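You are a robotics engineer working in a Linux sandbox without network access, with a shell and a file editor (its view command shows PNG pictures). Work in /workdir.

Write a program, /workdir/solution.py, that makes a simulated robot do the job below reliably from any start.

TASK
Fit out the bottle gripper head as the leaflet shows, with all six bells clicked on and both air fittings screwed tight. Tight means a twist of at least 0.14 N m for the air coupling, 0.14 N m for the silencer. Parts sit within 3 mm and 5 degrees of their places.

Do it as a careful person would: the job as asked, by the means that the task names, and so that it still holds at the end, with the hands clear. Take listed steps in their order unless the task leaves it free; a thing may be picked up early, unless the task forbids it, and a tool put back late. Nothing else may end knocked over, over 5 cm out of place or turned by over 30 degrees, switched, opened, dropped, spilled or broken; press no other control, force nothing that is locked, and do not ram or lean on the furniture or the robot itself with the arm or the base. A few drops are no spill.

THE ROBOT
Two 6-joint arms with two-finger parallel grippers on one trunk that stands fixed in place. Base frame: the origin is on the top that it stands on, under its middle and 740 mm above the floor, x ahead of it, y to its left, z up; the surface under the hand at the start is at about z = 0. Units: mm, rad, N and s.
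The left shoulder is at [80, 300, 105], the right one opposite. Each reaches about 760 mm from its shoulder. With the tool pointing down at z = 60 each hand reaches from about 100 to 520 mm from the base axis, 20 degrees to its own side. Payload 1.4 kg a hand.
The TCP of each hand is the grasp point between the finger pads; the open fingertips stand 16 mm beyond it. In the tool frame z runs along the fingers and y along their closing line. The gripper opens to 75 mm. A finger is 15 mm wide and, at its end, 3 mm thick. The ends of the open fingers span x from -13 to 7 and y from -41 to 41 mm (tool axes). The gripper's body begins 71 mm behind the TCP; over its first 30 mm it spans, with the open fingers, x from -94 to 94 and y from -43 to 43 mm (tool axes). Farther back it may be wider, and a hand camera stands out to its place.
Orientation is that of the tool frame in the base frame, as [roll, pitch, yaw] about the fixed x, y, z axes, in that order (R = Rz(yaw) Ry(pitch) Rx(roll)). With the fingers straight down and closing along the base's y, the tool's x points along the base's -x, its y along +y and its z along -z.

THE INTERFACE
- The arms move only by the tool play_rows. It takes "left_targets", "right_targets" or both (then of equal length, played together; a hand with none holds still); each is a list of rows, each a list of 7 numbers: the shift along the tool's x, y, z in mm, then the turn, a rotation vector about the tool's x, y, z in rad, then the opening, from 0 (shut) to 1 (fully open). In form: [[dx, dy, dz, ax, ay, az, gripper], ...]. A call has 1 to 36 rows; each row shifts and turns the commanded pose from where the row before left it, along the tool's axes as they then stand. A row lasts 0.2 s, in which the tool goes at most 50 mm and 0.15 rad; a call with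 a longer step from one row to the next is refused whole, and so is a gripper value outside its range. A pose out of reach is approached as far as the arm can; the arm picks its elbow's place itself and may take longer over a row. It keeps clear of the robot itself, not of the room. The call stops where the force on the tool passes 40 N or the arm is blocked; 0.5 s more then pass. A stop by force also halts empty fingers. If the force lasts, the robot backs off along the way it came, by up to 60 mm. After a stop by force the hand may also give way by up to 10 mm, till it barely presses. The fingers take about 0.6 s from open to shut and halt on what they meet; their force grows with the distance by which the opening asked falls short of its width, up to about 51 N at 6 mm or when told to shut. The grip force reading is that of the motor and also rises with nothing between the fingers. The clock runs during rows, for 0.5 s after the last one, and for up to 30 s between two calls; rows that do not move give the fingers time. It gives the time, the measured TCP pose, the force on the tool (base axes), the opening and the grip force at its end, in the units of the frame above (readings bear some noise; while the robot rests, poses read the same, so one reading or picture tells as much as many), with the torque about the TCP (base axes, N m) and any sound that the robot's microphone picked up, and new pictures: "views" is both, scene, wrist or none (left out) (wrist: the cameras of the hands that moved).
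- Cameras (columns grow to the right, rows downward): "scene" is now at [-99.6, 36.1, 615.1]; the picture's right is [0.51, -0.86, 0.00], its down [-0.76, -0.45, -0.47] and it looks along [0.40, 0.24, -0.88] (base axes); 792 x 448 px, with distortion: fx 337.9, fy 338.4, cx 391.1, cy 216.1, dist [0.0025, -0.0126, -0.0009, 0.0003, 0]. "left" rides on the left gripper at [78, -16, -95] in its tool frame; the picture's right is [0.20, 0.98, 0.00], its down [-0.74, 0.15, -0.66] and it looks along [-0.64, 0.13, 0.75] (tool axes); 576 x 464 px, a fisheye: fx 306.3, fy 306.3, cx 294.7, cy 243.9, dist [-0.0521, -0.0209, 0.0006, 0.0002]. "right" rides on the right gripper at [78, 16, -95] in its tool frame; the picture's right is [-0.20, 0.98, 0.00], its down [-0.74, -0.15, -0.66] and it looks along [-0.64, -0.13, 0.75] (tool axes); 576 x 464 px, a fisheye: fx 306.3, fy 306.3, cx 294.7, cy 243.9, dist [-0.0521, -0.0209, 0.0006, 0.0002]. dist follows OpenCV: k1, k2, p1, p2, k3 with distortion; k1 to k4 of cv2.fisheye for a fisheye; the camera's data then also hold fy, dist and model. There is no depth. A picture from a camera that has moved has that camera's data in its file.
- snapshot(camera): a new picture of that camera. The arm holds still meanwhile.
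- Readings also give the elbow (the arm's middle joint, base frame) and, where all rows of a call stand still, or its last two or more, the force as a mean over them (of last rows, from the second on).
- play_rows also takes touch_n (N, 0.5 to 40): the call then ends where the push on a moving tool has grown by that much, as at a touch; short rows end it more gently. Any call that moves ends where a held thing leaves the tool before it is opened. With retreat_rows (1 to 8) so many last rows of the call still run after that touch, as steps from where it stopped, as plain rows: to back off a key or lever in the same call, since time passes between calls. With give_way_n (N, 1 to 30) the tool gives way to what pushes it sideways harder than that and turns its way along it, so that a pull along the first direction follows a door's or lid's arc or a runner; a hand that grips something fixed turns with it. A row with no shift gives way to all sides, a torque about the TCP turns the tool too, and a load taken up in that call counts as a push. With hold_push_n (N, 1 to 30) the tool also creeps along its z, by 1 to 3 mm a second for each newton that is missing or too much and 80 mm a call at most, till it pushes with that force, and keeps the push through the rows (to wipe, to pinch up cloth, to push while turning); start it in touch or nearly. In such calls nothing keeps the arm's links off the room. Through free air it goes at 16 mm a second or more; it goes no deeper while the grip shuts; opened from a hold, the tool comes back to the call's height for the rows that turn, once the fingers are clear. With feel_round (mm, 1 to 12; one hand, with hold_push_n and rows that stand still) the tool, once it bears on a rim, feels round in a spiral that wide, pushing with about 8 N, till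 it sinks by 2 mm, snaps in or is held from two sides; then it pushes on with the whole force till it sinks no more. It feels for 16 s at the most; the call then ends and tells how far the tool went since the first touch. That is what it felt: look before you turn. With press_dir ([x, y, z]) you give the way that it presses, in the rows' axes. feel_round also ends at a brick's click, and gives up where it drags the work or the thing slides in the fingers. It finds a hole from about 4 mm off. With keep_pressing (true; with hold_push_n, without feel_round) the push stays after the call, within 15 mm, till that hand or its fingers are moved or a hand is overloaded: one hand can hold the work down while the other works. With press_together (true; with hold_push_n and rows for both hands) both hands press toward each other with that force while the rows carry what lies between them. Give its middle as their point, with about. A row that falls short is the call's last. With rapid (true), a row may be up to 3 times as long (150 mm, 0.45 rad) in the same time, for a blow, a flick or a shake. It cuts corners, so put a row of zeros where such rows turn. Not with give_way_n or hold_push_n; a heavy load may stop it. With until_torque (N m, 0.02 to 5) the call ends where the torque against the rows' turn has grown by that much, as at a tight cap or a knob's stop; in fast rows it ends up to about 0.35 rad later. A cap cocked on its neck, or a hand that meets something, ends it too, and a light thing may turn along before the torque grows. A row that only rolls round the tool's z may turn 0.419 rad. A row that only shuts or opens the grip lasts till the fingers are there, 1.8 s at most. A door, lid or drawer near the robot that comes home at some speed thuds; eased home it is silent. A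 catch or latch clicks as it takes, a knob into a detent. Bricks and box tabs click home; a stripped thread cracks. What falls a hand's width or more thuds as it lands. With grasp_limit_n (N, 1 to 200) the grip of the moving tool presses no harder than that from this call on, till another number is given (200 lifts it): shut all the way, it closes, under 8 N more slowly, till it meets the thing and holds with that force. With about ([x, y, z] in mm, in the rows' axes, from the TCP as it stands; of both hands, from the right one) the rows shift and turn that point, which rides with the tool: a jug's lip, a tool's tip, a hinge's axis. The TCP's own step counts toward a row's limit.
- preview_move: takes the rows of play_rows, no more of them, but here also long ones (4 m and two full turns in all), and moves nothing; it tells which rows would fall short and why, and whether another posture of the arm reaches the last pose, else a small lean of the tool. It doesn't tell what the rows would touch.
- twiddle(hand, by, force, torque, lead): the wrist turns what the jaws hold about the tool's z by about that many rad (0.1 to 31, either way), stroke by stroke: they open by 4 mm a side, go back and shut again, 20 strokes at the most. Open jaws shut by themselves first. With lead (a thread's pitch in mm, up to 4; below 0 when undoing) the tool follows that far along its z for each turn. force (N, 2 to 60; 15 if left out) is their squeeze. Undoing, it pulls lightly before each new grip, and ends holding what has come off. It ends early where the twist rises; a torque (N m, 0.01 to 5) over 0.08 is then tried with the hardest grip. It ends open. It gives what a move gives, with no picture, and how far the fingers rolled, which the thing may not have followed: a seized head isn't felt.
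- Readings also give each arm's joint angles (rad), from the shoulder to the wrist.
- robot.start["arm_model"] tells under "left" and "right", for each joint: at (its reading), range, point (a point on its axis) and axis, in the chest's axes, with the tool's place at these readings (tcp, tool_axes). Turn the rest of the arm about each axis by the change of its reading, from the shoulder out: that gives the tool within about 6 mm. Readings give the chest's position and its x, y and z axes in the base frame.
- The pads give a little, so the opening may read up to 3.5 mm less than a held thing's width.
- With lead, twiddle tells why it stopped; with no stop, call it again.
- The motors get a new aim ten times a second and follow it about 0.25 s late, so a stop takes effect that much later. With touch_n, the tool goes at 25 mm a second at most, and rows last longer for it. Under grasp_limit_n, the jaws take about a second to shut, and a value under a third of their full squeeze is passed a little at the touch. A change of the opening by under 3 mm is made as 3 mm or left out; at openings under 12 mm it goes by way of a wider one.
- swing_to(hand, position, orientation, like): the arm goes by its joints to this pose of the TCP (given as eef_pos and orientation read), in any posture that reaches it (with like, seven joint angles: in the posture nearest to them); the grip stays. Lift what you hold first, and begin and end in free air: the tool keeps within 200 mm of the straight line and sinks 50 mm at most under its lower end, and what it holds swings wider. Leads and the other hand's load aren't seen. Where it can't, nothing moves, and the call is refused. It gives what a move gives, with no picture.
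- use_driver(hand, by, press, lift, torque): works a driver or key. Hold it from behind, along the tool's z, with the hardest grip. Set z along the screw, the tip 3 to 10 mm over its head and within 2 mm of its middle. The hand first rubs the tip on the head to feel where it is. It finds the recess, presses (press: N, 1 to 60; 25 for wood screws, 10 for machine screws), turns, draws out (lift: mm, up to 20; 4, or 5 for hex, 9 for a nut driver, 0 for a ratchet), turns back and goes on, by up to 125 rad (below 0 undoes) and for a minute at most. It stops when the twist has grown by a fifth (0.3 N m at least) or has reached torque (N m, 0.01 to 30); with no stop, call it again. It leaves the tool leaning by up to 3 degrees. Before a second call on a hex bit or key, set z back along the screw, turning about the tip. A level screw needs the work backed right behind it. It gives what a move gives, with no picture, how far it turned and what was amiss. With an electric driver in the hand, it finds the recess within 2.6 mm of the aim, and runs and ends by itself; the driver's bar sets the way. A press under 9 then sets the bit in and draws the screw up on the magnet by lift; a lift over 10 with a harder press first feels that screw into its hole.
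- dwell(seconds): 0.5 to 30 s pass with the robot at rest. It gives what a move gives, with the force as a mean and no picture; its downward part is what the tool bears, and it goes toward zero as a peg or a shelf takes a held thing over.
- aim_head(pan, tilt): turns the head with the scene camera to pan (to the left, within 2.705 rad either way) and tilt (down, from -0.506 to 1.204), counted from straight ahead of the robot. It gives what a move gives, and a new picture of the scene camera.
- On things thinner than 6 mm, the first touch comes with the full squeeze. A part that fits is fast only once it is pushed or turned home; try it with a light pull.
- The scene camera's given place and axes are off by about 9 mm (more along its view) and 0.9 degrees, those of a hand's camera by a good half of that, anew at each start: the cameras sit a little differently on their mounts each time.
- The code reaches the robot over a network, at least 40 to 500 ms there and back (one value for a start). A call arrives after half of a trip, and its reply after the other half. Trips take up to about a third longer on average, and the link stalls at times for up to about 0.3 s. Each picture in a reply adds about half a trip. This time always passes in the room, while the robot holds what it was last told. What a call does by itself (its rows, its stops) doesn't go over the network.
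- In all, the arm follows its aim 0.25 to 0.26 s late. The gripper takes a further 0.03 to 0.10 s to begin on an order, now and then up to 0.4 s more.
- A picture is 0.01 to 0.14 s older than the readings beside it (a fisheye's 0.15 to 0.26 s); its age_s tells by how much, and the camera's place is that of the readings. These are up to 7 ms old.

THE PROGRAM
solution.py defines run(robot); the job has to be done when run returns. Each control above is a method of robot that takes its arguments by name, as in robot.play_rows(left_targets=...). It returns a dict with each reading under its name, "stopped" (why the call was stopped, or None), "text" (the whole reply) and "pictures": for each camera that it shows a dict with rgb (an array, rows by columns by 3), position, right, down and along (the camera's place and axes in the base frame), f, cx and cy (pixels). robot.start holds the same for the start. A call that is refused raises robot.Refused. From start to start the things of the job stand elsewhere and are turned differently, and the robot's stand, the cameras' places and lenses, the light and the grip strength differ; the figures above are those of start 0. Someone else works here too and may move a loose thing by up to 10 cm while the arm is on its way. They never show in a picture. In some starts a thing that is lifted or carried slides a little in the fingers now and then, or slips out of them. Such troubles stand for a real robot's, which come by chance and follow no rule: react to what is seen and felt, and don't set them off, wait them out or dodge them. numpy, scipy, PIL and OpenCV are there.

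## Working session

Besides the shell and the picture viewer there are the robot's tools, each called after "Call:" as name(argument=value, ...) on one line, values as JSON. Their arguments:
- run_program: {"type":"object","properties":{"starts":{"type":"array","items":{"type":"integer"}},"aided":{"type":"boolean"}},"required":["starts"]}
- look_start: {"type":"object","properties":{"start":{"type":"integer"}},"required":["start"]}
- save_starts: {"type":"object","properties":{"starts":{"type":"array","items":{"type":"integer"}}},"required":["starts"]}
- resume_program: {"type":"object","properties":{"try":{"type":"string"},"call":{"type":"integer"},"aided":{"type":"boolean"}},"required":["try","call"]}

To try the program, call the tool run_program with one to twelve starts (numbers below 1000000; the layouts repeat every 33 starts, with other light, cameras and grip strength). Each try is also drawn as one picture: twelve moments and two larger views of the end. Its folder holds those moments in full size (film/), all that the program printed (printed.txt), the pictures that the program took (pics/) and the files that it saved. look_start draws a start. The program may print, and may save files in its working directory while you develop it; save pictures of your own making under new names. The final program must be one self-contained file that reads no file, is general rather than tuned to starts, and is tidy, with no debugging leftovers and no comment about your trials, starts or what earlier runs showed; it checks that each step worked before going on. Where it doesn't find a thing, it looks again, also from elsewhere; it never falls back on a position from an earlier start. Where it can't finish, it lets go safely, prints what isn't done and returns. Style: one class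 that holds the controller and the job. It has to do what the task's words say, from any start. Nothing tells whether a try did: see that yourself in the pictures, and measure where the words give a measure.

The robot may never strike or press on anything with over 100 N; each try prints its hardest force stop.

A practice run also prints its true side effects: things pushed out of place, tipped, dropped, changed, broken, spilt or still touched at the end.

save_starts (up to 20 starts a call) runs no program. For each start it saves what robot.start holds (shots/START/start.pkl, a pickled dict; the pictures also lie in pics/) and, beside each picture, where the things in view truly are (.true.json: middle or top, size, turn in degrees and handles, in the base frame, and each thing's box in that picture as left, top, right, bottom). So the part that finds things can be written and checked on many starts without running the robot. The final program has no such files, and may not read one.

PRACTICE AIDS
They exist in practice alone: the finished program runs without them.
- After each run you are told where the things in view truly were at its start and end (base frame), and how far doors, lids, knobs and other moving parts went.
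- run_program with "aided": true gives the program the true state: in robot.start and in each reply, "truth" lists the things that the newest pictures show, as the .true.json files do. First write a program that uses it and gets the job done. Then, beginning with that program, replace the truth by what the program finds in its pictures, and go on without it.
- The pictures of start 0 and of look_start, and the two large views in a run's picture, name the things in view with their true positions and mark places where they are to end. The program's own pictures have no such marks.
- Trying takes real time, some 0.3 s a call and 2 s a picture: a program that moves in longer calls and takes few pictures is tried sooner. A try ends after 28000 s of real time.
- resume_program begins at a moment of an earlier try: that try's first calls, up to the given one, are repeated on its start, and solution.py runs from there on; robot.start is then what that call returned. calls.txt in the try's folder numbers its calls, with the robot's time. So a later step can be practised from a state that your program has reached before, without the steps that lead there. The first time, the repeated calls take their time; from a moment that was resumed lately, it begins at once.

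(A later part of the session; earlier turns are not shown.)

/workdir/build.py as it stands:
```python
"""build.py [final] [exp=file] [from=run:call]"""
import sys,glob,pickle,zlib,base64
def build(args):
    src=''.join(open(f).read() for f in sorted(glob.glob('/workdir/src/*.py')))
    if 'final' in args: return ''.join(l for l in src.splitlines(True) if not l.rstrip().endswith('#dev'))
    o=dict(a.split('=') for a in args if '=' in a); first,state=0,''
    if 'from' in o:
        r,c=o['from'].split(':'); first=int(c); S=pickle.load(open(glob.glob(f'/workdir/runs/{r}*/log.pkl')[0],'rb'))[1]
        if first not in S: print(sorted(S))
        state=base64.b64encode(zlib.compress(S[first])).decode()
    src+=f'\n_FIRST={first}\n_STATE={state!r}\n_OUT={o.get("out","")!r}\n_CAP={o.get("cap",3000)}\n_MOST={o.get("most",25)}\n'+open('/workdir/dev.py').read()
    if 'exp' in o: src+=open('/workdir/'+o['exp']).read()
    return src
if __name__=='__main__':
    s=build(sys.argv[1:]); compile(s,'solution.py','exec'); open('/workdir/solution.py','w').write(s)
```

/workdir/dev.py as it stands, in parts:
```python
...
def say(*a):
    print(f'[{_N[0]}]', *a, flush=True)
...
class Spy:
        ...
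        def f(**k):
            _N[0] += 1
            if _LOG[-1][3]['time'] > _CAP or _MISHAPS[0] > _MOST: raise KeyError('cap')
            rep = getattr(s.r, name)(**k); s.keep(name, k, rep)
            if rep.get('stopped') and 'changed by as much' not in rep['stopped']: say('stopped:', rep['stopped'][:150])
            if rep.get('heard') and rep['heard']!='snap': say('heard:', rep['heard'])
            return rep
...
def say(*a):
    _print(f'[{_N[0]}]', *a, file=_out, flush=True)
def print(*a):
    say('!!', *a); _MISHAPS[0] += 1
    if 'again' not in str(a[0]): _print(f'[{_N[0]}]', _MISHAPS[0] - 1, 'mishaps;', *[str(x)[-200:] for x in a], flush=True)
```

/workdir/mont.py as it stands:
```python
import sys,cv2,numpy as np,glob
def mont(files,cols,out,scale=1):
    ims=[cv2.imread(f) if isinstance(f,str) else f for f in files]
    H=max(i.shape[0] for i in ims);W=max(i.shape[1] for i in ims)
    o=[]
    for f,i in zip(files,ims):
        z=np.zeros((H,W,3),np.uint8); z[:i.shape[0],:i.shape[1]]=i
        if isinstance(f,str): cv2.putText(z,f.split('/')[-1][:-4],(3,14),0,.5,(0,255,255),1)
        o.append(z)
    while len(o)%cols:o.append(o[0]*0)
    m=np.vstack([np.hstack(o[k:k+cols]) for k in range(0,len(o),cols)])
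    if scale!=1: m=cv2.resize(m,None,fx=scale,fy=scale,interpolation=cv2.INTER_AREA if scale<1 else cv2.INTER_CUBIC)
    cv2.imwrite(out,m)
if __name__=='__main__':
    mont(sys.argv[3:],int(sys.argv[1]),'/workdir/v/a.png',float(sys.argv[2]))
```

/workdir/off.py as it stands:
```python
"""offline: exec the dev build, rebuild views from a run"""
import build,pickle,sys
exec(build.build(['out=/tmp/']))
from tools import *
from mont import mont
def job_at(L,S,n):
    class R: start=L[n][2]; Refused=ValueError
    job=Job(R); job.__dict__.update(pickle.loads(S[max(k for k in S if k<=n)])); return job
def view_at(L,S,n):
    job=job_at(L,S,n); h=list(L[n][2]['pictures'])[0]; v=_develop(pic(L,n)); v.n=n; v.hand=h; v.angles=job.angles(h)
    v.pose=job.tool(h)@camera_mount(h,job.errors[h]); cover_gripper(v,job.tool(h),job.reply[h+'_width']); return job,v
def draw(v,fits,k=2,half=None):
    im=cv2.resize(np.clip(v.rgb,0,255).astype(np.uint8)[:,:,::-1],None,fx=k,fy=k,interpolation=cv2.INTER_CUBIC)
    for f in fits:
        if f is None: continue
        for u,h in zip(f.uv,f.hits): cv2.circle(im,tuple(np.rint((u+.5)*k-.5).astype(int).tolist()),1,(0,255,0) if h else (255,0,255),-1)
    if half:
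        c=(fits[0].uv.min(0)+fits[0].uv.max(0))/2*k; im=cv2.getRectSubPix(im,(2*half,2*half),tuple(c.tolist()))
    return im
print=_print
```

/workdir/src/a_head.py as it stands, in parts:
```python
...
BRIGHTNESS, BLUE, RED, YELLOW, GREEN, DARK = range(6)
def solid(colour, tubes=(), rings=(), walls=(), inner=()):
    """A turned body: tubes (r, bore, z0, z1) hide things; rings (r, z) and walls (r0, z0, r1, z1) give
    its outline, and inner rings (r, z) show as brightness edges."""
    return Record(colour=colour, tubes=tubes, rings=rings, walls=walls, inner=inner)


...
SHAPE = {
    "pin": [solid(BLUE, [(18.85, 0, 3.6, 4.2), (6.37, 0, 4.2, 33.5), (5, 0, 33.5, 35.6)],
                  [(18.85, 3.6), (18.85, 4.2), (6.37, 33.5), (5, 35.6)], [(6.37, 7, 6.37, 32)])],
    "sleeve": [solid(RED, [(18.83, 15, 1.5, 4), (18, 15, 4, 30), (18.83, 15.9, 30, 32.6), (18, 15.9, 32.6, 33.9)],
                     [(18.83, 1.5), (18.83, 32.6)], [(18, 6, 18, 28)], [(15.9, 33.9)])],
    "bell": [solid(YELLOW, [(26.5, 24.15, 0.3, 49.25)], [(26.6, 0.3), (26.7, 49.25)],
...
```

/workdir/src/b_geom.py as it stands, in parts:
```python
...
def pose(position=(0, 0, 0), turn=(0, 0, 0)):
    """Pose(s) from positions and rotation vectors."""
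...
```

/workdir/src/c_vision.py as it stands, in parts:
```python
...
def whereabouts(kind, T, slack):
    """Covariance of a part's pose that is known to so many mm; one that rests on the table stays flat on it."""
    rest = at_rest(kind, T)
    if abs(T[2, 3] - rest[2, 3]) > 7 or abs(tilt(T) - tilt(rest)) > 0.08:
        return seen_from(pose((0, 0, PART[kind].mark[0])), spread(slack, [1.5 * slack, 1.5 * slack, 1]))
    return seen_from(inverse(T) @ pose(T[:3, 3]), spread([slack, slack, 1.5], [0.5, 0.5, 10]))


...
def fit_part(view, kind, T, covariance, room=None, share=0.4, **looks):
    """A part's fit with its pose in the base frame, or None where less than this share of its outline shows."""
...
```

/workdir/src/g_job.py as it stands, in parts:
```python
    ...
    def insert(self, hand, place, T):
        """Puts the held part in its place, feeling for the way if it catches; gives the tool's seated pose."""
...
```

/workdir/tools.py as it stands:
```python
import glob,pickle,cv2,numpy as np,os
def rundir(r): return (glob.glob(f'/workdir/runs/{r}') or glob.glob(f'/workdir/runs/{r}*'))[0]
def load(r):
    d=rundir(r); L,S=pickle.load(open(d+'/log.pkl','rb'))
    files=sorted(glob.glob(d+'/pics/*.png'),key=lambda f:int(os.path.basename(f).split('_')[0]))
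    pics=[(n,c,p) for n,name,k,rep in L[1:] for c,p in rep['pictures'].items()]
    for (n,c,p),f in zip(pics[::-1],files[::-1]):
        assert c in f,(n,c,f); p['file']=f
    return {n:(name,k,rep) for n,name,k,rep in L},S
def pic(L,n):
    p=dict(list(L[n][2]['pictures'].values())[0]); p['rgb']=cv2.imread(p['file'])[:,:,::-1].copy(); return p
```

```bash
cd /workdir && cat runs/022_start18/say.txt | awk -F'[][]' '$2>=125 && $2<=320' | cut -c1-200 | head -110; cat src/c_vision.py | sed -n '/^def whereabouts/,$p' | head -150
```

```text
[125]    lower off [ 0.1 -0.2 -0.6] [ 0.2  0.  -0.2] F [-1.8, 0.3, 2.0] Mz 0.01 w 12.5 52.1  T
[130]   sits 1.0 0.0
[130] pin right cost -3.4 [ 495. -591.    1.] 0 -> [-41.26 -82.52   0.  ] lean 20 t 203.8
[134]   pick (0.91, array([1.03, 2.07, 0.22]))
[137]   grip 12.5 52.2 [-0.58  1.09  0.23]
[139] stopped: stopped in row 9 (right hand): the held thing left the tool; the commanded pose is now the measured one
[139] heard: thud
[139] !! Trying again: a move was stopped: stopped in row 9 (right hand): the held thing left the tool; the commanded pose is now the measured one
[145] pin right cost 62.9 [ 516. -541.   18.] 112 -> [ 363. -495.   19.] lean 20 t 224.6
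[148]   pick (0.99, array([-2.98,  2.16,  2.62]))
[154]   grip 31.3 51.2 [-0.31  0.72  0.12]
[154] !! Trying again: the fingers missed a pin
[156] stopped: stopped in row 1 (right hand): the force on the tool passed its limit at 40 N (the readings are from after the stop); the commanded pose is now the me
[160] pin right cost 66.8 [ 513. -539.   20.] 113 -> [ 339. -570.   19.] lean 20 t 244.5
[163]   pick (0.24, array([10.79,  2.07,  1.18]))
[163] search [ 397. -541.   20.] 2.0 {'pin': 1}
[164] pin right cost 5.9 [ 525. -546.   20.] 112 -> [ 308. -544.   20.] lean 34 t 252.2
[168]   pick (0.94, array([1.27, 0.96, 0.04]))
[172]   grip 0.0 39.9 [2.64 0.41 0.95]
[172] !! Trying again: the fingers missed a pin
[178] pin right cost 6.1 [ 526. -545.   20.] 113 -> [ 308. -545.   19.] lean 34 t 275.1
[181]   pick (0.0, array([ 0.,  0., -0.]))
[181] search [ 432. -575.   20.] 2.0 {'pin': 1}
[182] pin right cost 14.2 [ 557. -460.   20.] 112 -> [ 336. -522.   26.] lean 15 t 286.0
[186]   pick (0.63, array([-1.77, -3.08,  0.02]))
[193]   grip 0.0 39.9 [ 7.58 -4.79 -0.45]
[193] !! Trying again: the fingers missed a pin
[199] pin right cost 8.3 [ 556. -464.   20.] 113 -> [ 338. -521.   23.] lean 16 t 312.0
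[203]   pick (0.72, array([-7.21,  2.58,  0.4 ]))
[203] pin right cost 73.9 [ 548. -461.   20.] 113 -> [ 288. -549.   19.] lean 11 t 321.0
[207]   pick (0.6, array([ 0.34, -0.05, -0.37]))
[214]   grip 31.3 50.9 [ 2.59  0.67 -1.06]
[214] !! Trying again: the fingers missed a pin
[220] pin right cost 82.6 [ 549. -461.   20.] 113 -> [ 262. -525.   19.] lean 11 t 343.4
[223]   pick (0.66, array([-2.75,  1.  ,  0.22]))
[230]   grip 30.7 47.8 [ 2.95  1.33 -0.74]
[230] !! Trying again: the fingers missed a pin
[236] pin right cost 78.7 [ 546. -460.   20.] 113 -> [ 312. -524.   19.] lean 11 t 364.2
[239]   pick (0.62, array([ 1.79,  1.05, -0.09]))
[246]   grip 31.0 51.2 [ 2.91  0.19 -0.35]
[246] !! Trying again: the fingers missed a pin
[252] pin right cost 92.6 [ 548. -459.   20.] 113 -> [ 287. -524.   19.] lean 11 t 385.9
[255]   pick (0.57, array([4.71, 0.35, 0.04]))
[257] stopped: stopped in row 1 (right hand): the held thing left the tool; the commanded pose is now the measured one
[257] !! Trying again: a move was stopped: stopped in row 1 (right hand): the held thing left the tool; the commanded pose is now the measured one
[263] pin right cost 8.4 [ 553. -459.   20.] 113 -> [ 309. -544.   22.] lean 32 t 403.6
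[266]   pick (0.91, array([10.13, -1.67, -0.05]))
[273]   grip 12.8 51.9 [ 1.71 -0.43  0.84]
[278]   held [0.05, 0.93] [13.48 -4.57 -9.12 -1.28  0.86 -1.99]
[280]    down off [0.1 0.4 0.3] [ 0.2 -0.   0.3] F [-1.3, 1.9, 1.7] Mz -0.01 w 12.8 51.6  T
[282] pin right cost 59.8 [ 289. -525.   19.] 112 -> [ 362. -521.   19.] lean 9 t 436.1
[286]   pick (0.9, array([-1.4 ,  0.83,  2.65]))
[289]   grip 12.5 52.0 [0.38 0.56 0.55]
[294]   held [0.74, 0.95] [ 5.35 -0.06  0.85  0.07  1.13  0.2 ]
[296]    down off [-0.2 -0.4  0.9] [ 0.1  0.3 -0.2] F [-0.4, 0.1, 0.3] Mz 0.02 w 12.5 52.1  T
[298] pin right cost 12.8 [ 376. -506.   19.] 112 -> [273.  47.  28.] lean 35 t 458.8
[302]   pick (0.65, array([-0.74,  0.04,  0.59]))
[305]   grip 12.8 51.8 [-0.7   1.24  0.9 ]
[310]   held [0.03, 0.6] [ 8.32  0.34  6.15 -0.08  4.94  0.64]
[312]    down off [0.6 1.7 0.9] [ 0.2 -0.4  0.2] F [0.4, -0.6, 0.3] Mz -0.01 w 12.5 51.8  T
[316] !! Not done: pin, sleeve, bell, coupling, silencer
[316] cpu 67 wall 731 sim 493
def whereabouts(kind, T, slack):
    """Covariance of a part's pose that is known to so many mm; one that rests on the table stays flat on it."""
    rest = at_rest(kind, T)
    if abs(T[2, 3] - rest[2, 3]) > 7 or abs(tilt(T) - tilt(rest)) > 0.08:
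        return seen_from(pose((0, 0, PART[kind].mark[0])), spread(slack, [1.5 * slack, 1.5 * slack, 1]))
    return seen_from(inverse(T) @ pose(T[:3, 3]), spread([slack, slack, 1.5], [0.5, 0.5, 10]))


def blocked(room, points, eye):
    """Which points the plate or a post hides from the eye."""
    tubes = np.insert(room.posts, [3, 3], 0, 1)
    start, end = carry(inverse(room.plate), points), carry(inverse(room.plate), eye)
    corners = np.array([(-PLATE_HALF[0], -PLATE_HALF[1], 0), (*PLATE_HALF, PLATE_TOP)])[:, None]
    t = (corners - start) / (end - start + 1e-9)
    return crossed(points, eye, tubes).any(1) | (np.maximum(t.min(0).max(1), 0) < np.minimum(t.max(0).min(1), 1))


def fit_part(view, kind, T, covariance, room=None, share=0.4, **looks):
    """A part's fit with its pose in the base frame, or None where less than this share of its outline shows."""
    whole = part_model(kind, **looks)

    def model(eye):
        edges = whole(eye)
        return edges[~blocked(room, carry(T, edges[:, :3]), view.pose[:3, 3])] if room else edges

    fit = locate(view, model, inverse(view.pose) @ T, covariance)
    if fit is None or fit.count < share * len(whole(inverse(fit.pose)[:3, 3])):
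        return None
    fit.pose = view.pose @ fit.pose
    return fit


def over_patch(view, kind, centre, T):
    """A pose shifted on its level till the part's coloured mark shows at a pixel."""
    mark = carry(T, (0, 0, PART[kind].mark[0]))
    return pose(ground(view, centre, mark[2])[0] - mark) @ T


def best_fit(view, kind, guesses, count, slack, room):
    """The best fit of a part, starting from those few of many poses that agree most with the picture."""
    model, to_camera, trials = part_model(kind), inverse(view.pose), []
    nudges = np.array([(u, v) for u in range(-6, 7, 2) for v in range(-6, 7, 2)])[:, None]
    for T in guesses:
        uv, normal, colour, _ = imaged(view, model, to_camera @ T)
        if len(uv) > 20:
            trials.append((agreement(view, uv + nudges, normal, colour, 2.5).max(), T))
    trials.sort(key=lambda trial: -trial[0])
    fits = [fit_part(view, kind, T, whereabouts(kind, T, slack), room) for _, T in trials[:count]]
    return max(filter(None, fits), key=lambda fit: fit.score, default=None)


def identify(view, kind, centre, slack, room):
    """The best fit of a part on the table to a coloured patch: standing, or else lying."""
    upright = best_fit(view, kind, [over_patch(view, kind, centre, np.eye(4))], 1, slack, room)
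    if upright and upright.score > 0.8 and kind in LAYERS:
        return upright
    lean, height = PART[kind].lying
    guesses = hinge(2, np.arange(16) * np.pi / 8) @ hinge(1, lean, (0, 0, height))
    lying = best_fit(view, kind, [over_patch(view, kind, centre, T) for T in guesses], 3, slack, room)
    if lying and kind in LAYERS:
        lying.score -= 0.12
    return max(filter(None, [upright, lying]), key=lambda fit: fit.score, default=None)


def tumbled(view, kind, centre, room):
    """The best fit of a part at any tilt and height to a coloured patch; a tube's outline is the same end over end."""
    turns = [hinge(2, yaw) @ hinge(1, lean) for lean in np.arange(4 if kind in ("sleeve", "bell") else 7) * np.pi / 6
             for yaw in np.linspace(0, 2 * np.pi, int(11.5 * np.sin(lean)) + 1, endpoint=False)]
    guesses = [above(turn @ pose((0, 0, -PART[kind].mark[0])), height) for turn in turns for height in (28, 52, 76, 100)]
    return best_fit(view, kind, [over_patch(view, kind, centre, T) for T in guesses], 8, 8, room)


def right_way_up(view, kind, T):
    """A part's pose, turned end over end if it is a bell whose grooves show at the wrong end."""
    eye, (level, spacing), height = inverse(T) @ view.pose[:, 3], BELL_GROOVES, PART[kind].height
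    if kind != "bell" or np.hypot(eye[0], eye[1]) < 50:
        return T
    a, z = np.arctan2(eye[1], eye[0]) + np.linspace(-0.8, 0.8, 40), np.linspace(-5.5, 5.5, 45)
    window, ripples = (1 - (z / 5.5) ** 2) ** 2, []
    for band in level, height - level:
        side = np.stack(np.broadcast_arrays(26.6 * np.cos(a), 26.6 * np.sin(a), band + z[:, None]), -1)
        shade = cv2.remap(view.rgb, pixels(view, carry(T, side)).astype(np.float32), None, cv2.INTER_CUBIC)
        shade = cv2.blur(np.log(shade[..., :2].sum(-1).clip(1)), (7, 1))
        shade = shade - np.vander(z, 3) @ np.polyfit(z, shade, 2, w=np.sqrt(window))
        ripples.append(np.median(abs(window * np.exp(2j * np.pi * z / spacing) @ shade)) / window.sum())
    say('  grooves', np.array(ripples) * 1000)  #dev
    return T @ hinge(0, np.pi, (0, 0, height)) if ripples[1] > max(3 * ripples[0], 0.003) else T


def middle(thing):
    return carry(thing.pose, (0, 0, PART[thing.kind].height / 2))
```

```bash
cd /workdir && cat mm.py crop.py | head -60; ls runs/022_start18 | head -80 | tr '\n' ' '
```

```text
"""mm.py cols half run:call[r] ... crops round the red/any part near the tool"""
import sys,os
from tools import *
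from mont import mont
cols=int(sys.argv[1]); box=eval(sys.argv[2]); ims=[]
for a in sys.argv[3:]:
    r,n=a.split(':'); raw=n.endswith('r'); n=int(n.rstrip('r')); L,_=load(r); f=f'{rundir(r)}/fit{n:04d}.jpg'
    im=cv2.imread(f) if os.path.exists(f) and not raw else cv2.resize(pic(L,n)['rgb'][:,:,::-1],None,fx=2,fy=2,interpolation=cv2.INTER_CUBIC)
    im=im[box[0]:box[1],box[2]:box[3]].copy(); cv2.putText(im,a[4:],(3,16),0,.5,(0,255,255),2); ims.append(im)
mont(ims,cols,'/workdir/v/a.png')
import sys,os
from tools import *
from mont import mont
run=rundir(sys.argv[1]); cols=int(sys.argv[2]); mode=sys.argv[3]; L,_=load(sys.argv[1])
ims=[]
for n in sys.argv[4:]:
    raw=n.endswith('r'); n=int(n.rstrip('r'))
    f=f'{run}/fit{n:04d}.jpg'
    im=cv2.imread(f) if os.path.exists(f) and not raw else cv2.resize(pic(L,n)['rgb'][:,:,::-1],None,fx=2,fy=2,interpolation=cv2.INTER_CUBIC)
    if mode=='c': im=im[200:600,370:770].copy()
    elif mode=='m': im=cv2.resize(im[60:760,200:960],None,fx=.6,fy=.6,interpolation=cv2.INTER_AREA)
    else: im=cv2.resize(im,None,fx=.5,fy=.5,interpolation=cv2.INTER_AREA)
    cv2.putText(im,str(n),(3,16),0,.6,(0,255,255),2); ims.append(im)
mont(ims,cols,'/workdir/v/a.png')
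calls.txt film film.png fit0005.jpg fit0006.jpg fit0008.jpg fit0010.jpg fit0012.jpg fit0014.jpg fit0016.jpg fit0018.jpg fit0020.jpg fit0022.jpg fit0025.jpg fit0033.jpg fit0042.jpg fit0046.jpg fit0050.jpg fit0058.jpg fit0067.jpg fit0071.jpg fit0079.jpg fit0088.jpg fit0092.jpg fit0100.jpg fit0108.jpg fit0112.jpg fit0121.jpg fit0130.jpg fit0134.jpg fit0145.jpg fit0148.jpg fit0163.jpg fit0164.jpg fit0168.jpg fit0181.jpg fit0182.jpg fit0186.jpg fit0203.jpg fit0207.jpg fit0223.jpg fit0239.jpg fit0255.jpg fit0266.jpg fit0278.jpg fit0286.jpg fit0294.jpg fit0302.jpg fit0310.jpg log.pkl pics printed.txt say.txt solution.py 
```

```bash
cd /workdir && rm -f v/a.png; python3 crop.py 022_start18 4 c 148 163 168 181 186 203 207 223 239 255 266 278; python3 -c "
import cv2; print(cv2.imread('/workdir/v/a.png').shape)"
```

```text
(1200, 1600, 3)
```

View /workdir/v/a.png

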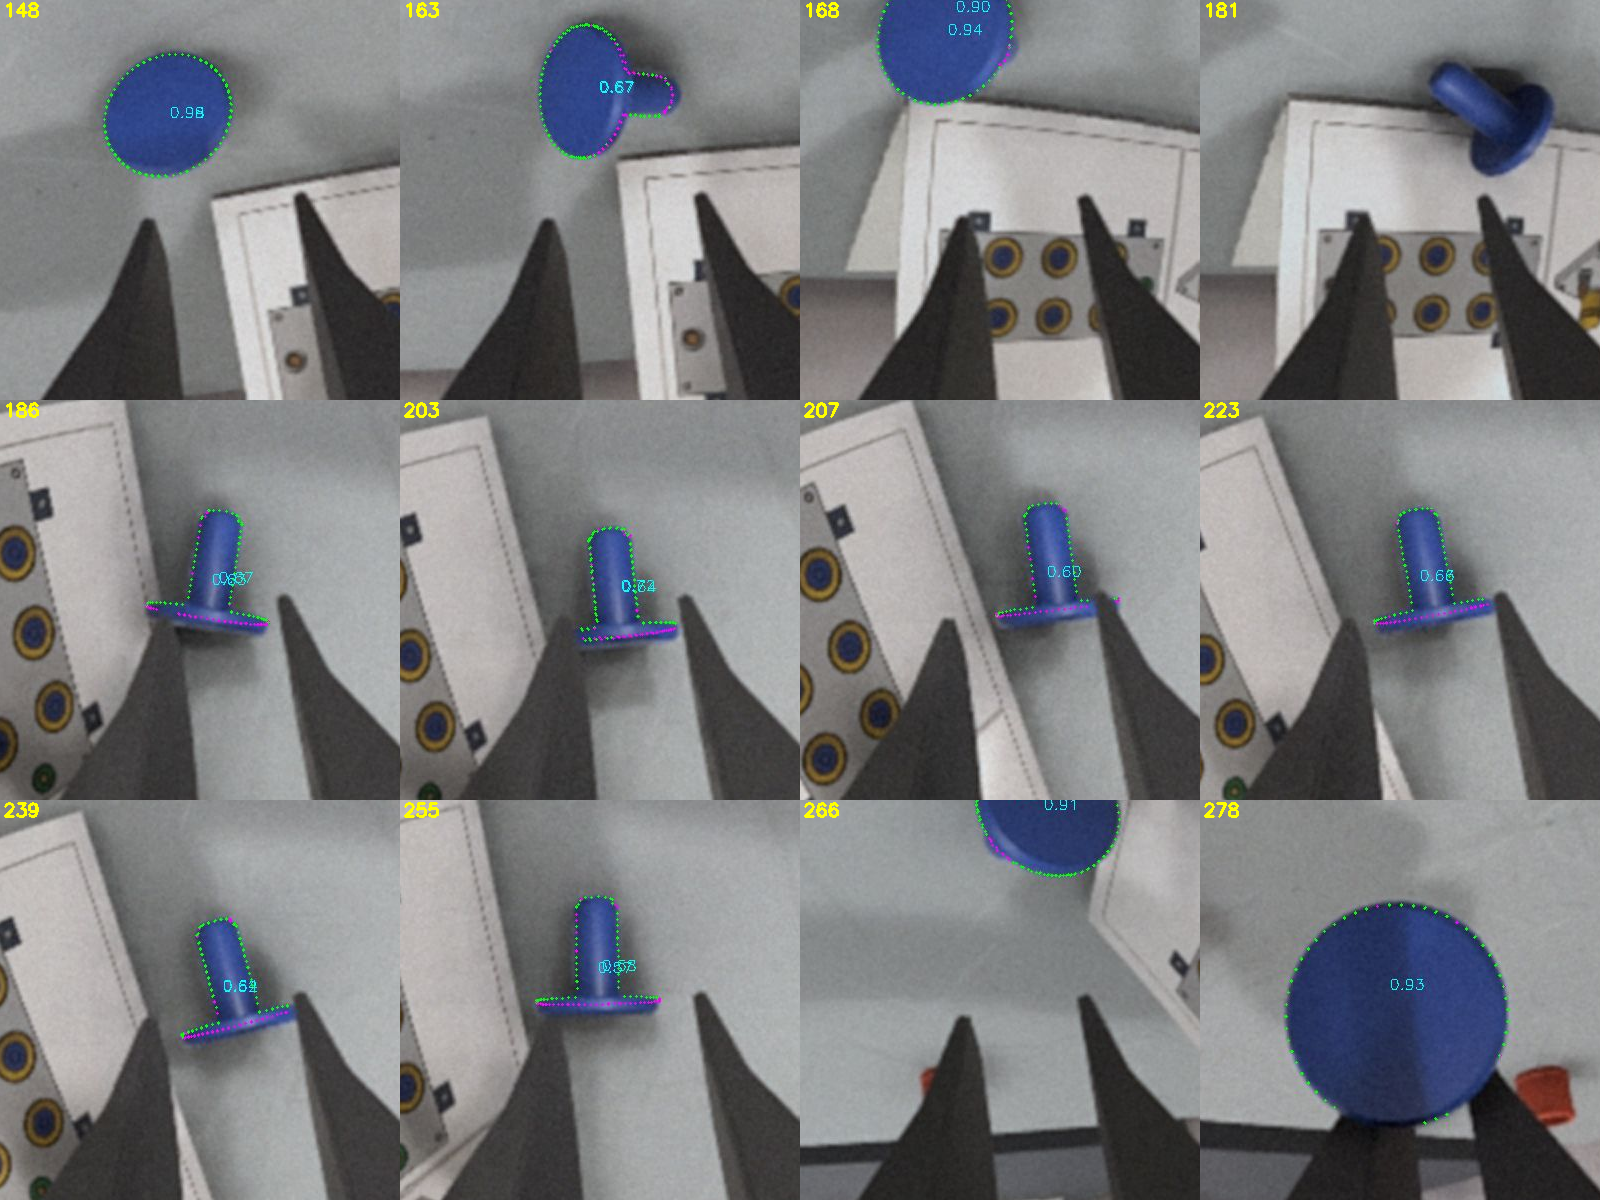

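```bash
cd /workdir && cat src/c_vision.py | sed -n '1,/^def whereabouts/p'
```

```text
# ---------------------------------------------------------------- pictures


def develop(picture):
    """A picture with its lens, white-balanced and split into the channels that edges are sought in."""
    rgb = picture["rgb"].astype(np.float32)
    view = Record(focal=np.array([picture["f"], picture.get("fy", picture["f"])]), fields={},
                  centre=np.array([picture["cx"], picture["cy"]]), dist=np.array(picture["dist"], float),
                  fisheye=picture["model"] == "fisheye", pose=pose(picture["position"]))
    u, _, vt = np.linalg.svd(np.column_stack([picture["right"], picture["down"], picture["along"]]))
    view.pose[:3, :3] = u @ vt
    rows, columns = np.indices(rgb.shape[:2])
    view.lit = np.zeros(rgb.shape[:2], bool)
    view.lit[3:-3, 3:-3] = True
    if view.fisheye:
        view.lit &= np.hypot(columns - view.centre[0], rows - view.centre[1]) < 0.98 * view.focal[0]
    sample = rgb[view.lit][::7]
    sample = sample[(sample.min(1) > 50) & (sample.max(1) < 245)]
    view.rgb = rgb / np.median(sample / sample.mean(1, keepdims=True), 0) * (150 / np.median(sample))
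    r, g, b = cv2.split(cv2.GaussianBlur(view.rgb, (0, 0), 0.6))
    grey = (r + g + b) / 3
    view.channels = [grey, b - (r + g) / 2, r - (g + b) / 2, (r + g) / 2 - b, g - (r + b) / 2, -grey]
    view.free = view.lit.copy()
    return view


def project(view, P):
    """Pixels of points in the camera's frame."""
    k = view.dist
    if view.fisheye:
        r = np.hypot(P[..., 0], P[..., 1]) + 1e-9
        t = np.minimum(np.arctan2(r, P[..., 2]), 1.35)
        scale = t * (1 + t ** 2 * (k[0] + t ** 2 * (k[1] + t ** 2 * (k[2] + t ** 2 * k[3])))) / r
        return P[..., :2] * scale[..., None] * view.focal + view.centre
    z = np.maximum(P[..., 2], 1e-3)
    x, y = np.clip(P[..., 0] / z, -1.7, 1.7), np.clip(P[..., 1] / z, -1.2, 1.2)
    r2 = x * x + y * y
    d = 1 + r2 * (k[0] + r2 * (k[1] + r2 * k[4]))
    return np.stack([x * d + 2 * k[2] * x * y + k[3] * (r2 + 2 * x * x),
                     y * d + k[2] * (r2 + 2 * y * y) + 2 * k[3] * x * y], -1) * view.focal + view.centre


def pixels(view, points):
    """Pixels of points in the base frame."""
    return project(view, carry(inverse(view.pose), points))


def ground(view, uv, z):
    """The points at height z that pixels show; NaN for those above the horizon."""
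    K = np.array([[view.focal[0], 0, view.centre[0]], [0, view.focal[1], view.centre[1]], [0, 0, 1]])
    undistort = cv2.fisheye.undistortPoints if view.fisheye else cv2.undistortPoints
    flat = undistort(np.array(uv, float).reshape(-1, 1, 2), K, view.dist).reshape(-1, 2)
    rays = np.column_stack([flat, np.ones(len(flat))]) @ view.pose[:3, :3].T
    eye = view.pose[:3, 3]
    return eye + rays * ((z - eye[2]) / np.where(rays[:, 2] < -0.05, rays[:, 2], np.nan))[:, None]


def lookup(mask, uv):
    """A mask's values at pixels; False outside the picture."""
    i = np.rint(np.nan_to_num(uv, nan=-1)).astype(int)
    inside = (i >= 0).all(-1) & (i < mask.shape[::-1]).all(-1)
    return inside & mask[i[..., 1] * inside, i[..., 0] * inside]


def cover(mask, uv, border=0):
    """Clears the convex hull of some pixels in a mask."""
    hull = cv2.convexHull(np.rint(uv).astype(np.int32))
    cv2.fillConvexPoly(mask.view(np.uint8), hull, 0)
    if border:
        cv2.polylines(mask.view(np.uint8), [hull], True, 0, 2 * border)


def colour_masks(view):
    hue, saturation, value = cv2.split(cv2.cvtColor(cv2.GaussianBlur(view.rgb, (0, 0), 0.7) / 255, cv2.COLOR_RGB2HSV))
    vivid = view.free & (value * saturation > 0.07)
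    return {"pin": vivid & (hue > 205) & (hue < 240) & (saturation > 0.5),
            "sleeve": vivid & ((hue < 17) | (hue > 350)) & (saturation > 0.55),
            "bell": vivid & (hue > 35) & (hue < 60) & (saturation > 0.6),
            "coupling": vivid & (hue > 110) & (hue < 170) & (saturation > 0.4),
            "silencer": vivid & (hue > 18) & (hue < 35) & (saturation > 0.4)}


def blobs(mask, least):
    """Centre and area of a mask's patches."""
    count, _, stats, centres = cv2.connectedComponentsWithStats(mask.astype(np.uint8))
    return [(centres[i], stats[i, 4]) for i in range(1, count) if stats[i, 4] >= least]


# ---------------------------------------------------------------- fitting outlines


def crossed(points, eye, tubes, beyond=False):
    """Which tubes (x, y, r, bore, z0, z1) lie on each point's line of sight, in front or also beyond."""
    (px, py, pz), (dx, dy, dz) = points.T[..., None], (eye - points).T[..., None]
    dz = np.where(abs(dz) < 1e-6, 1e-6, dz)
    ta, tb = (tubes[:, 4] + 0.15 - pz) / dz, (tubes[:, 5] - 0.15 - pz) / dz
    t0, t1 = np.maximum(np.minimum(ta, tb), -3 if beyond else 0), np.minimum(np.maximum(ta, tb), 1)
    ox, oy = px - tubes[:, 0], py - tubes[:, 1]
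    nearest = np.clip(-(ox * dx + oy * dy) / (dx * dx + dy * dy + 1e-9), t0, np.maximum(t0, t1))
    least, first, last = (np.hypot(ox + t * dx, oy + t * dy) for t in (nearest, t0, t1))
    return (t1 > t0) & (least < tubes[:, 2] - 0.15) & (beyond | (np.maximum(first, last) > tubes[:, 3] + 0.15))


def line_edges(a, b, outward, colour, step):
    """Edge points along a line, as rows of: point, tangent, outward direction, colour."""
    a, b = np.array(a, float), np.array(b, float)
    count = int(np.linalg.norm(b - a) / step) + 1
    t = (np.arange(count)[:, None] + 0.5) / count
    return np.column_stack([a + t * (b - a), np.tile([*unit(b - a), *outward, colour], (count, 1))])


def outline(bodies, eye, step=3.0, lines=(), screens=()):
    """The edge points of upright (solid, place) pairs that show from eye; screens only hide things."""
    rows = [line_edges(a, b, (0, 0, 1), BRIGHTNESS, 2 * step) for a, b in lines]
    for body, place in bodies:
        for colour, rings in ((body.colour, body.rings), (BRIGHTNESS, body.inner)):
            for r, z in rings:
                a = np.linspace(0, 2 * np.pi, max(10, int(2 * np.pi * r / step)), endpoint=False)
                out = np.column_stack([np.cos(a), np.sin(a), 0 * a])
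                rows.append(np.column_stack([place + r * out + [0, 0, z], np.cross([0, 0, 1], out), out, 0 * a + colour]))
        e = eye - place
        for r0, z0, r1, z1 in body.walls:
            cosine = (r0 + (r1 - r0) / (z1 - z0) * (e[2] - z0)) / (np.hypot(e[0], e[1]) + 1e-9)
            for sign in (1, -1) if abs(cosine) < 0.9 else ():
                a = np.arctan2(e[1], e[0]) + sign * np.arccos(cosine)
                out = np.array([np.cos(a), np.sin(a), 0])
                rows.append(line_edges(place + r0 * out + [0, 0, z0], place + r1 * out + [0, 0, z1], out, body.colour, step))
    tubes = np.array([(p[0], p[1], r, bore, z0 + p[2], z1 + p[2], body.colour)
                      for body, p in [*bodies, *screens] for r, bore, z0, z1 in body.tubes])
    edges = np.vstack(rows)
    edges = edges[~crossed(edges[:, :3], eye, tubes).any(1)]
    same = (tubes[:, 6] == edges[:, 9:]) & (edges[:, 9:] != BRIGHTNESS)
    return edges[~(crossed(edges[:, :3], eye, tubes, True) & same).any(1)]


def part_model(kind, squash=1.0, screens=()):
    """A part's edge points as a function of the eye's place; a soft one may be squashed along its y."""
    scale, bodies = np.array([1, squash, 1]), [(body, np.zeros(3)) for body in SHAPE[kind]]
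    return lambda eye: outline(bodies, eye / scale, 2.0, screens=screens) * [*scale, *scale, 1, 1, 1, 1]


def finger_model(width):
    """The outline of the fingertips, in the tool's frame."""
    rows = []
    for s in (1, -1):
        back, heel, tip, corner, knee, root = (FINGERTIP + [0, width / 2, 0]) * [1, s, 1]
        rows += [line_edges(a, b, outward, DARK, step) for a, b, outward, step in (
            (back, heel, (0, -s, 0.3), 1.6), (heel, tip, (0, -s, 0.3), 1.3), (tip, corner, (0, 0, 1), 0.45),
            (corner, knee, (0, s, 0), 1.4), (knee, root, (0, s, 0), 3.0))]
    return lambda eye: np.vstack(rows)


def imaged(view, model, T):
    """A model's edge points at pose T in the camera: pixels, normals, colours, pixels per twist."""
    edges = model(inverse(T)[:3, 3])
    P = carry(T, edges[:, :3])
    uv = project(view, P)
    shown = lookup(view.free, uv) & (P[:, 2] > 10)
    edges, P, uv = edges[shown], P[shown], uv[shown]
    D = np.stack([project(view, P + 0.01 * axis) - uv for axis in T[:3, :3].T], -1) / 0.01
    tangent = np.einsum("nij,nj->ni", D, edges[:, 3:6])
    normal = unit(tangent[:, ::-1] * [1, -1])
    normal[np.einsum("ni,nij,nj->n", normal, D, edges[:, 6:9]) < 0] *= -1
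    return uv, normal, edges[:, 9].astype(int), np.concatenate([D, np.cross(edges[:, None, :3], D)], -1)


def nearest_edges(view, uv, normal, colour, reach):
    """Distance along each normal to the likeliest edge within reach, and that edge's strength."""
    steps = np.arange(-reach - 1, reach + 1.01, 0.5)
    grid = (uv[:, None] + normal[:, None] * steps[:, None]).astype(np.float32)
    profile = np.zeros(grid.shape[:2], np.float32)
    for c in np.unique(colour):
        profile[colour == c] = cv2.remap(view.channels[c], grid[colour == c], None, cv2.INTER_CUBIC,
                                         borderMode=cv2.BORDER_REPLICATE)
    fall = profile[:, :-2] - profile[:, 2:]
    fall[colour == BRIGHTNESS] = abs(fall[colour == BRIGHTNESS])
    a, b, c, steps = fall[:, :-2], fall[:, 1:-1], fall[:, 2:], steps[2:-2]
    merit = ((b >= a) & (b > c) & (b > 2.5)) * np.sqrt(abs(b)) * np.exp(-0.7 * (steps / reach) ** 2)
    best = np.arange(len(uv)), merit.argmax(1)
    a, b, c = a[best], b[best], c[best]
    found = merit[best] > 0
    return (steps[best[1]] + 0.25 * (a - c) / np.minimum(a - 2 * b + c, -1e-6)) * found, b * found


def refine(view, model, guess, covariance, start=None, reaches=(4, 2.5, 1.5, 1.5)):
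    """Pulls a model's pose in the camera onto the edges nearby, held back by the guess's covariance."""
    T, stiffness = guess if start is None else start, inverse(covariance)
    for reach in reaches:
        uv, normal, colour, J = imaged(view, model, T)
        if len(uv) < 12:
            return None
        gap, strength = nearest_edges(view, uv, normal, colour, reach)
        J = np.einsum("ni,nij->nj", normal, J)
        back, x = twist(inverse(T) @ guess), np.zeros(6)
        for share in (1, 0.6, 0.4, 0.3):
            weight = np.minimum(strength / 12, 1) / (1 + ((gap - J @ x) / max(0.5, reach * share)) ** 2) ** 2
            information = J.T @ (J * weight[:, None])
            x = np.linalg.solve(information + stiffness, J.T @ (weight * gap) + stiffness @ back)
        T = T @ untwist(x)
    hits = (strength > 4) & (abs(gap - J @ x) < 0.8)
    off = twist(inverse(guess) @ T)
    return Record(pose=T, information=information, pull=stiffness @ off, surprise=np.sqrt(off @ stiffness @ off),
                  score=hits.mean(), count=len(uv), uv=uv, hits=hits)


def edge_field(view, colour, blur):
    """Blurred edge directions of a channel as complex numbers; doubled in angle for brightness."""
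    if (colour, blur) not in view.fields:
        gx, gy = (cv2.Sobel(view.channels[colour], -1, *order) / -8 for order in ((1, 0), (0, 1)))
        size = np.hypot(gx, gy) + 1e-6
        field = ((gx + 1j * gy) / size) ** (2 if colour == BRIGHTNESS else 1) * size ** 2 / (size ** 2 + 25) * view.lit
        view.fields[colour, blur] = (cv2.GaussianBlur(field.real, (0, 0), blur)
                                     + 1j * cv2.GaussianBlur(field.imag, (0, 0), blur)) * np.hypot(1, blur / 1.5)
    return view.fields[colour, blur]


def agreement(view, uv, normal, colour, blur):
    """How well sets of edge points (sets, points, 2) lie on edges that run their way."""
    rows, columns = view.lit.shape
    index = np.clip(uv[..., 1] + 0.5, 0, rows - 1).astype(int) * columns + np.clip(uv[..., 0] + 0.5, 0, columns - 1).astype(int)
    total = np.zeros(len(uv))
    for c in np.unique(colour):
        own = colour == c
        turn = (normal[own] @ [1, -1j]) ** (2 if c == BRIGHTNESS else 1)
        total += (edge_field(view, c, blur).ravel()[index[:, own]] @ turn.astype(np.complex64)).real
    return total / len(colour)


def locate(view, model, guess, covariance):
    """Finds a model's pose in the camera anywhere within the guess's covariance."""
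    uv, normal, colour, J = imaged(view, model, guess)
    if len(uv) < 12:
        return None
    random = np.random.default_rng(0)
    few = random.permutation(len(uv))[:260]
    uv, normal, colour = uv[few], normal[few], colour[few]
    root = np.linalg.cholesky(covariance)
    _, sizes, axes = np.linalg.svd((J[few] @ root).reshape(-1, 6) / np.sqrt(len(few)), full_matrices=False)
    basis = root @ axes.T
    shifts = (J[few] @ basis).reshape(-1, 6).T.astype(np.float32)
    tries = random.normal(size=(int(np.clip(np.prod(1 + sizes / 1.2) * 30, 200, 16000)), 6)) * np.where(sizes > 1.5, 1.3, 0.3)
    for blur, keep in ((3.5, 40), (2.5, 30), (1.5, 20), (1.0, 12)):
        merit = np.concatenate([agreement(view, uv + (batch @ shifts).reshape(len(batch), -1, 2), normal, colour, blur)
                                for batch in np.array_split(tries, len(tries) // 2000 + 1)])
        merit -= 0.003 * (tries ** 2).sum(1)
        leaders = []
        for x in tries[np.argsort(-merit)[:600]]:
            if len(leaders) < keep and (not leaders or np.linalg.norm((leaders - x) * sizes, axis=1).min() > blur):
                leaders.append(x)
        jitter = random.normal(size=(60, 1, 6)) * np.minimum(0.45 * blur / (sizes + 1e-6), 0.6)
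        tries = np.vstack([leaders, (leaders + jitter).reshape(-1, 6)])
    fits = [refine(view, model, guess, covariance, guess @ untwist(basis @ x)) for x in leaders[:3 if sizes[0] > 4 else 1]]
    return max(filter(None, fits), key=lambda fit: fit.score - 0.002 * fit.surprise ** 2, default=None)


def plate_model(stages=(0,) * 6, fitted=(), step=3.5):
    """The plate's edges when each socket holds so many of pin, sleeve and bell."""
    bodies, screens = [], []
    for place, stage in zip(SOCKETS, stages):
        parts = [(SHAPE[kind][0], place + [0, 0, PART[kind].seat]) for kind in LAYERS[:stage]]
        bodies += [(SOCKET, place)] + [(AIR_HOLE, place + [0, -11, 0])] * (stage == 0) + parts[2:]
        screens += parts[:2]
    for kind, place in PORTS.items():
        bodies += [(PORT[kind], place)] + [(STUD, place)] * (kind not in fitted)
        screens += [(body, place + [0, 0, PORT_TOP]) for body in SHAPE[kind] if kind in fitted]
    corners = [(a * PLATE_HALF[0], b * PLATE_HALF[1], PLATE_TOP) for a, b in ((1, 1), (1, -1), (-1, -1), (-1, 1))]
    return lambda eye: outline(bodies, eye, step, list(zip(corners, corners[1:] + corners[:1])), screens)


def find_plate(view):
    """The plate in a scene picture: tries every turn about each green patch."""
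    model, to_camera, trials = plate_model(), inverse(view.pose), []
    nudges = np.array([(u, v) for u in range(-4, 5, 2) for v in range(-4, 5, 2)])[:, None]
    for centre, _ in blobs(colour_masks(view)["coupling"], 25):
        port = ground(view, centre, PORT_TOP)[0] * [1, 1, 0]
        if not np.linalg.norm(port) < 800:
            continue
        for yaw in np.radians(np.arange(-90, 91, 2.0)):
            T = to_camera @ hinge(2, yaw, port) @ pose(-PORTS["coupling"])
            uv, normal, colour, _ = imaged(view, model, T)
            if len(uv) > 300:
                trials.append((agreement(view, uv + nudges, normal, colour, 1.5).max(), T))
    trials.sort(key=lambda trial: -trial[0])
    fits = [locate(view, model, T, spread([7, 7, 7], [0.7, 0.7, 1.5])) for _, T in trials[:3]]
    return max(filter(None, fits), key=lambda fit: fit.score, default=None)


def leaflet_corners():
    return carry(hinge(1, LEAFLET_LEAN), [(0, y * LEAFLET_HALF, z * LEAFLET_LENGTH) for y, z in ((1, 1), (-1, 1), (-1, 0), (1, 0))])


def find_leaflet(view, plate):
    corners = leaflet_corners()
    edges = np.vstack([line_edges(corners[k], corners[k - 1], (0, 0, 1), BRIGHTNESS, 5) for k in range(4)])
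    return locate(view, lambda eye: edges, inverse(view.pose) @ plate @ pose(LEAFLET_PLACE), spread([25, 45, 1.5], [0.3, 1, 5]))


# ---------------------------------------------------------------- loose parts


def hoops(kind, inset=0.0):
    """For each tube of a part, the points round its two ends."""
    a = np.arange(12) * np.pi / 6
    return [np.vstack([np.column_stack([(r - inset) * np.cos(a), (r - inset) * np.sin(a), 0 * a + z]) for z in (z0, z1)])
            for body in SHAPE[kind] for r, _, z0, z1 in body.tubes]


def cover_part(mask, view, kind, T, border=2):
    for points in hoops(kind):
        cover(mask, pixels(view, carry(T, points)), border)


def cover_gripper(view, tool, width):
    """Takes the fingers and their housing out of a hand camera's picture."""
    for s in (1, -1):
        slices = [[(x, s * (width / 2 + y), z) for x, y in ((back, 0), (FINGER_FRONT, 0), (FINGER_FRONT, thickness))]
                  for z, back, thickness in FINGER]
        for lower, upper in zip(slices, slices[1:]):
            cover(view.free, pixels(view, carry(tool, lower + upper)), 2)
    housing = [(x, y, z) for x in (-94, 12) for y in (-48, 48) for z in (-58, -100)]
    cover(view.free, pixels(view, carry(tool, housing)), 2)


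def cover_balls(view, balls):
    a = np.arange(12)[:, None] * np.pi / 6
    for centre, r in zip(carry(inverse(view.pose), balls[:, :3]), balls[:, 3]):
        if centre[2] > r:
            across = np.linalg.svd(centre[None])[2][1:]
            cover(view.free, project(view, centre + r * (np.cos(a) * across[0] + np.sin(a) * across[1])))


def tilt(T):
    return np.arccos(np.clip(T[..., 2, 2], -1, 1))


def misfit(T):
    """How much of the allowed 3 mm and 5 degrees a pose, counted from its seat, uses up."""
    return max(np.linalg.norm(T[:3, 3]) / 3, tilt(T) / np.radians(5))


def at_rest(kind, T):
    """The pose that a part settles in on the table: standing, lying, or a bell also on its head."""
    on_head = kind == "bell" and tilt(T) > 2.4
    lean, height = (0, 0) if tilt(T) < 0.7 else (np.pi, PART[kind].height) if on_head else PART[kind].lying
    return hinge(2, np.arctan2(T[1, 2], T[0, 2]), T[:3, 3] * [1, 1, 0]) @ hinge(1, lean, (0, 0, height))


def whereabouts(kind, T, slack):
```

```bash
cd /workdir && cp -r src src_bak7 && cat > /tmp/a2.py <<'E'
import os; os.environ['OMP_NUM_THREADS']=os.environ['OPENBLAS_NUM_THREADS']='1'
os.chdir('/workdir'); import sys; sys.path.insert(0,'/workdir')
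exec(open('off.py').read())
import re,glob
def model(z0,r0=18.85):
    SHAPE['pin']=[solid(BLUE, [(18.85, 0, z0, 4.2), (6.37, 0, 4.2, 33.5), (5, 0, 33.5, 35.6)],[(r0, z0), (18.85, 4.2), (6.37, 33.5), (5, 35.6)], [(6.37, 7, 6.37, 32)])]
res={}; ims=[]
for d in sorted(glob.glob('runs/022_*'))[:9]:
    run=d[5:]; L,S=load(run); kind=None
    for l in open(d+'/say.txt'):
        m=re.match(r'\[(\d+)\] (\w+) (left|right) cost \S+ \[(.*?)\] (\d+)',l)
        if m: kind=m[2]; at=np.array(m[4].split(),float); tl=int(m[5])
        m=re.match(r'\[(\d+)\]   pick',l)
        if m and kind=='pin':
            n=int(m[1]); job,v=view_at(L,S,n); th=min((t for t in job.things if t.kind=='pin'),key=lambda t:np.linalg.norm(t.pose[:3,3]-at))
            row=[]; fs=[]
            for z0 in (3.6,2.5,1.5,0.5):
                model(z0); f=fit_part(v,'pin',th.pose,whereabouts('pin',th.pose,6),None,.15); fs.append(f)
                row.append([f.score,*f.pose[:3,3]] if f else [np.nan]*4)
            row=np.array(row); res.setdefault(tl>30,[]).append(row)
            if tl>30: print(run,n,row[:,0],row[:,3])
            elif len(ims)<8 and n%3==0: ims+=[draw(v,[fs[0]],4,140),draw(v,[fs[3]],4,140)]
for k,r in res.items():
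    r=np.array(r); print(k,len(r),'score',np.nanmean(r[:,:,0],0),np.nanmin(r[:,:,0],0),'z',np.nanmean(r[:,:,3],0),'dxy',np.nanmean(np.linalg.norm(r[:,:,1:3]-r[:,:1,1:3],axis=2),0))
mont(ims,4,'v/a.png')
E
rm -f v/a.png; python3 /tmp/a2.py
```

```text
022_start18 148 [0.98 1.   0.95 0.99] [19.85 19.04 18.04 17.36]
022_start18 163 [0.24 0.25 0.25 0.27] [21.59 21.65 21.32 20.96]
022_start18 168 [0.94 0.9  0.91 0.91] [20.02 20.   19.51 18.35]
022_start18 181 [0. 0. 0. 0.] [19.84 19.84 19.84 19.84]
022_start18 186 [0.61 0.67 0.76 0.87] [19.79 19.88 19.93 19.54]
022_start18 203 [0.72 0.67 0.78 0.8 ] [20.58 20.91 20.46 20.13]
022_start18 207 [0.6  0.58 0.65 0.7 ] [19.86 20.47 21.1  20.96]
022_start18 223 [0.63 0.69 0.72 0.88] [19.89 19.89 20.37 19.81]
022_start18 239 [0.64 0.64 0.72 0.91] [20.09 20.27 20.48 20.31]
022_start18 255 [0.57 0.58 0.67 0.82] [20.03 19.96 20.29 20.09]
022_start18 266 [0.89 0.91 0.92 0.91] [19.91 19.32 18.68 17.94]
022_start18 286 [0.86 0.95 0.95 0.91] [20.9  20.08 18.87 17.63]
022_start18 302 [0.63 0.64 0.8  0.91] [19.31 19.52 19.92 18.9 ]
False 70 score [0.92 0.91 0.89 0.83] [0.4  0.44 0.46 0.46] z [ 0.44 -0.13 -0.65 -1.09] dxy [0.   0.8  1.33 1.94]
True 13 score [0.64 0.65 0.7  0.76] [0. 0. 0. 0.] z [20.13 20.06 19.91 19.37] dxy [0.   0.72 0.82 1.11]
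```

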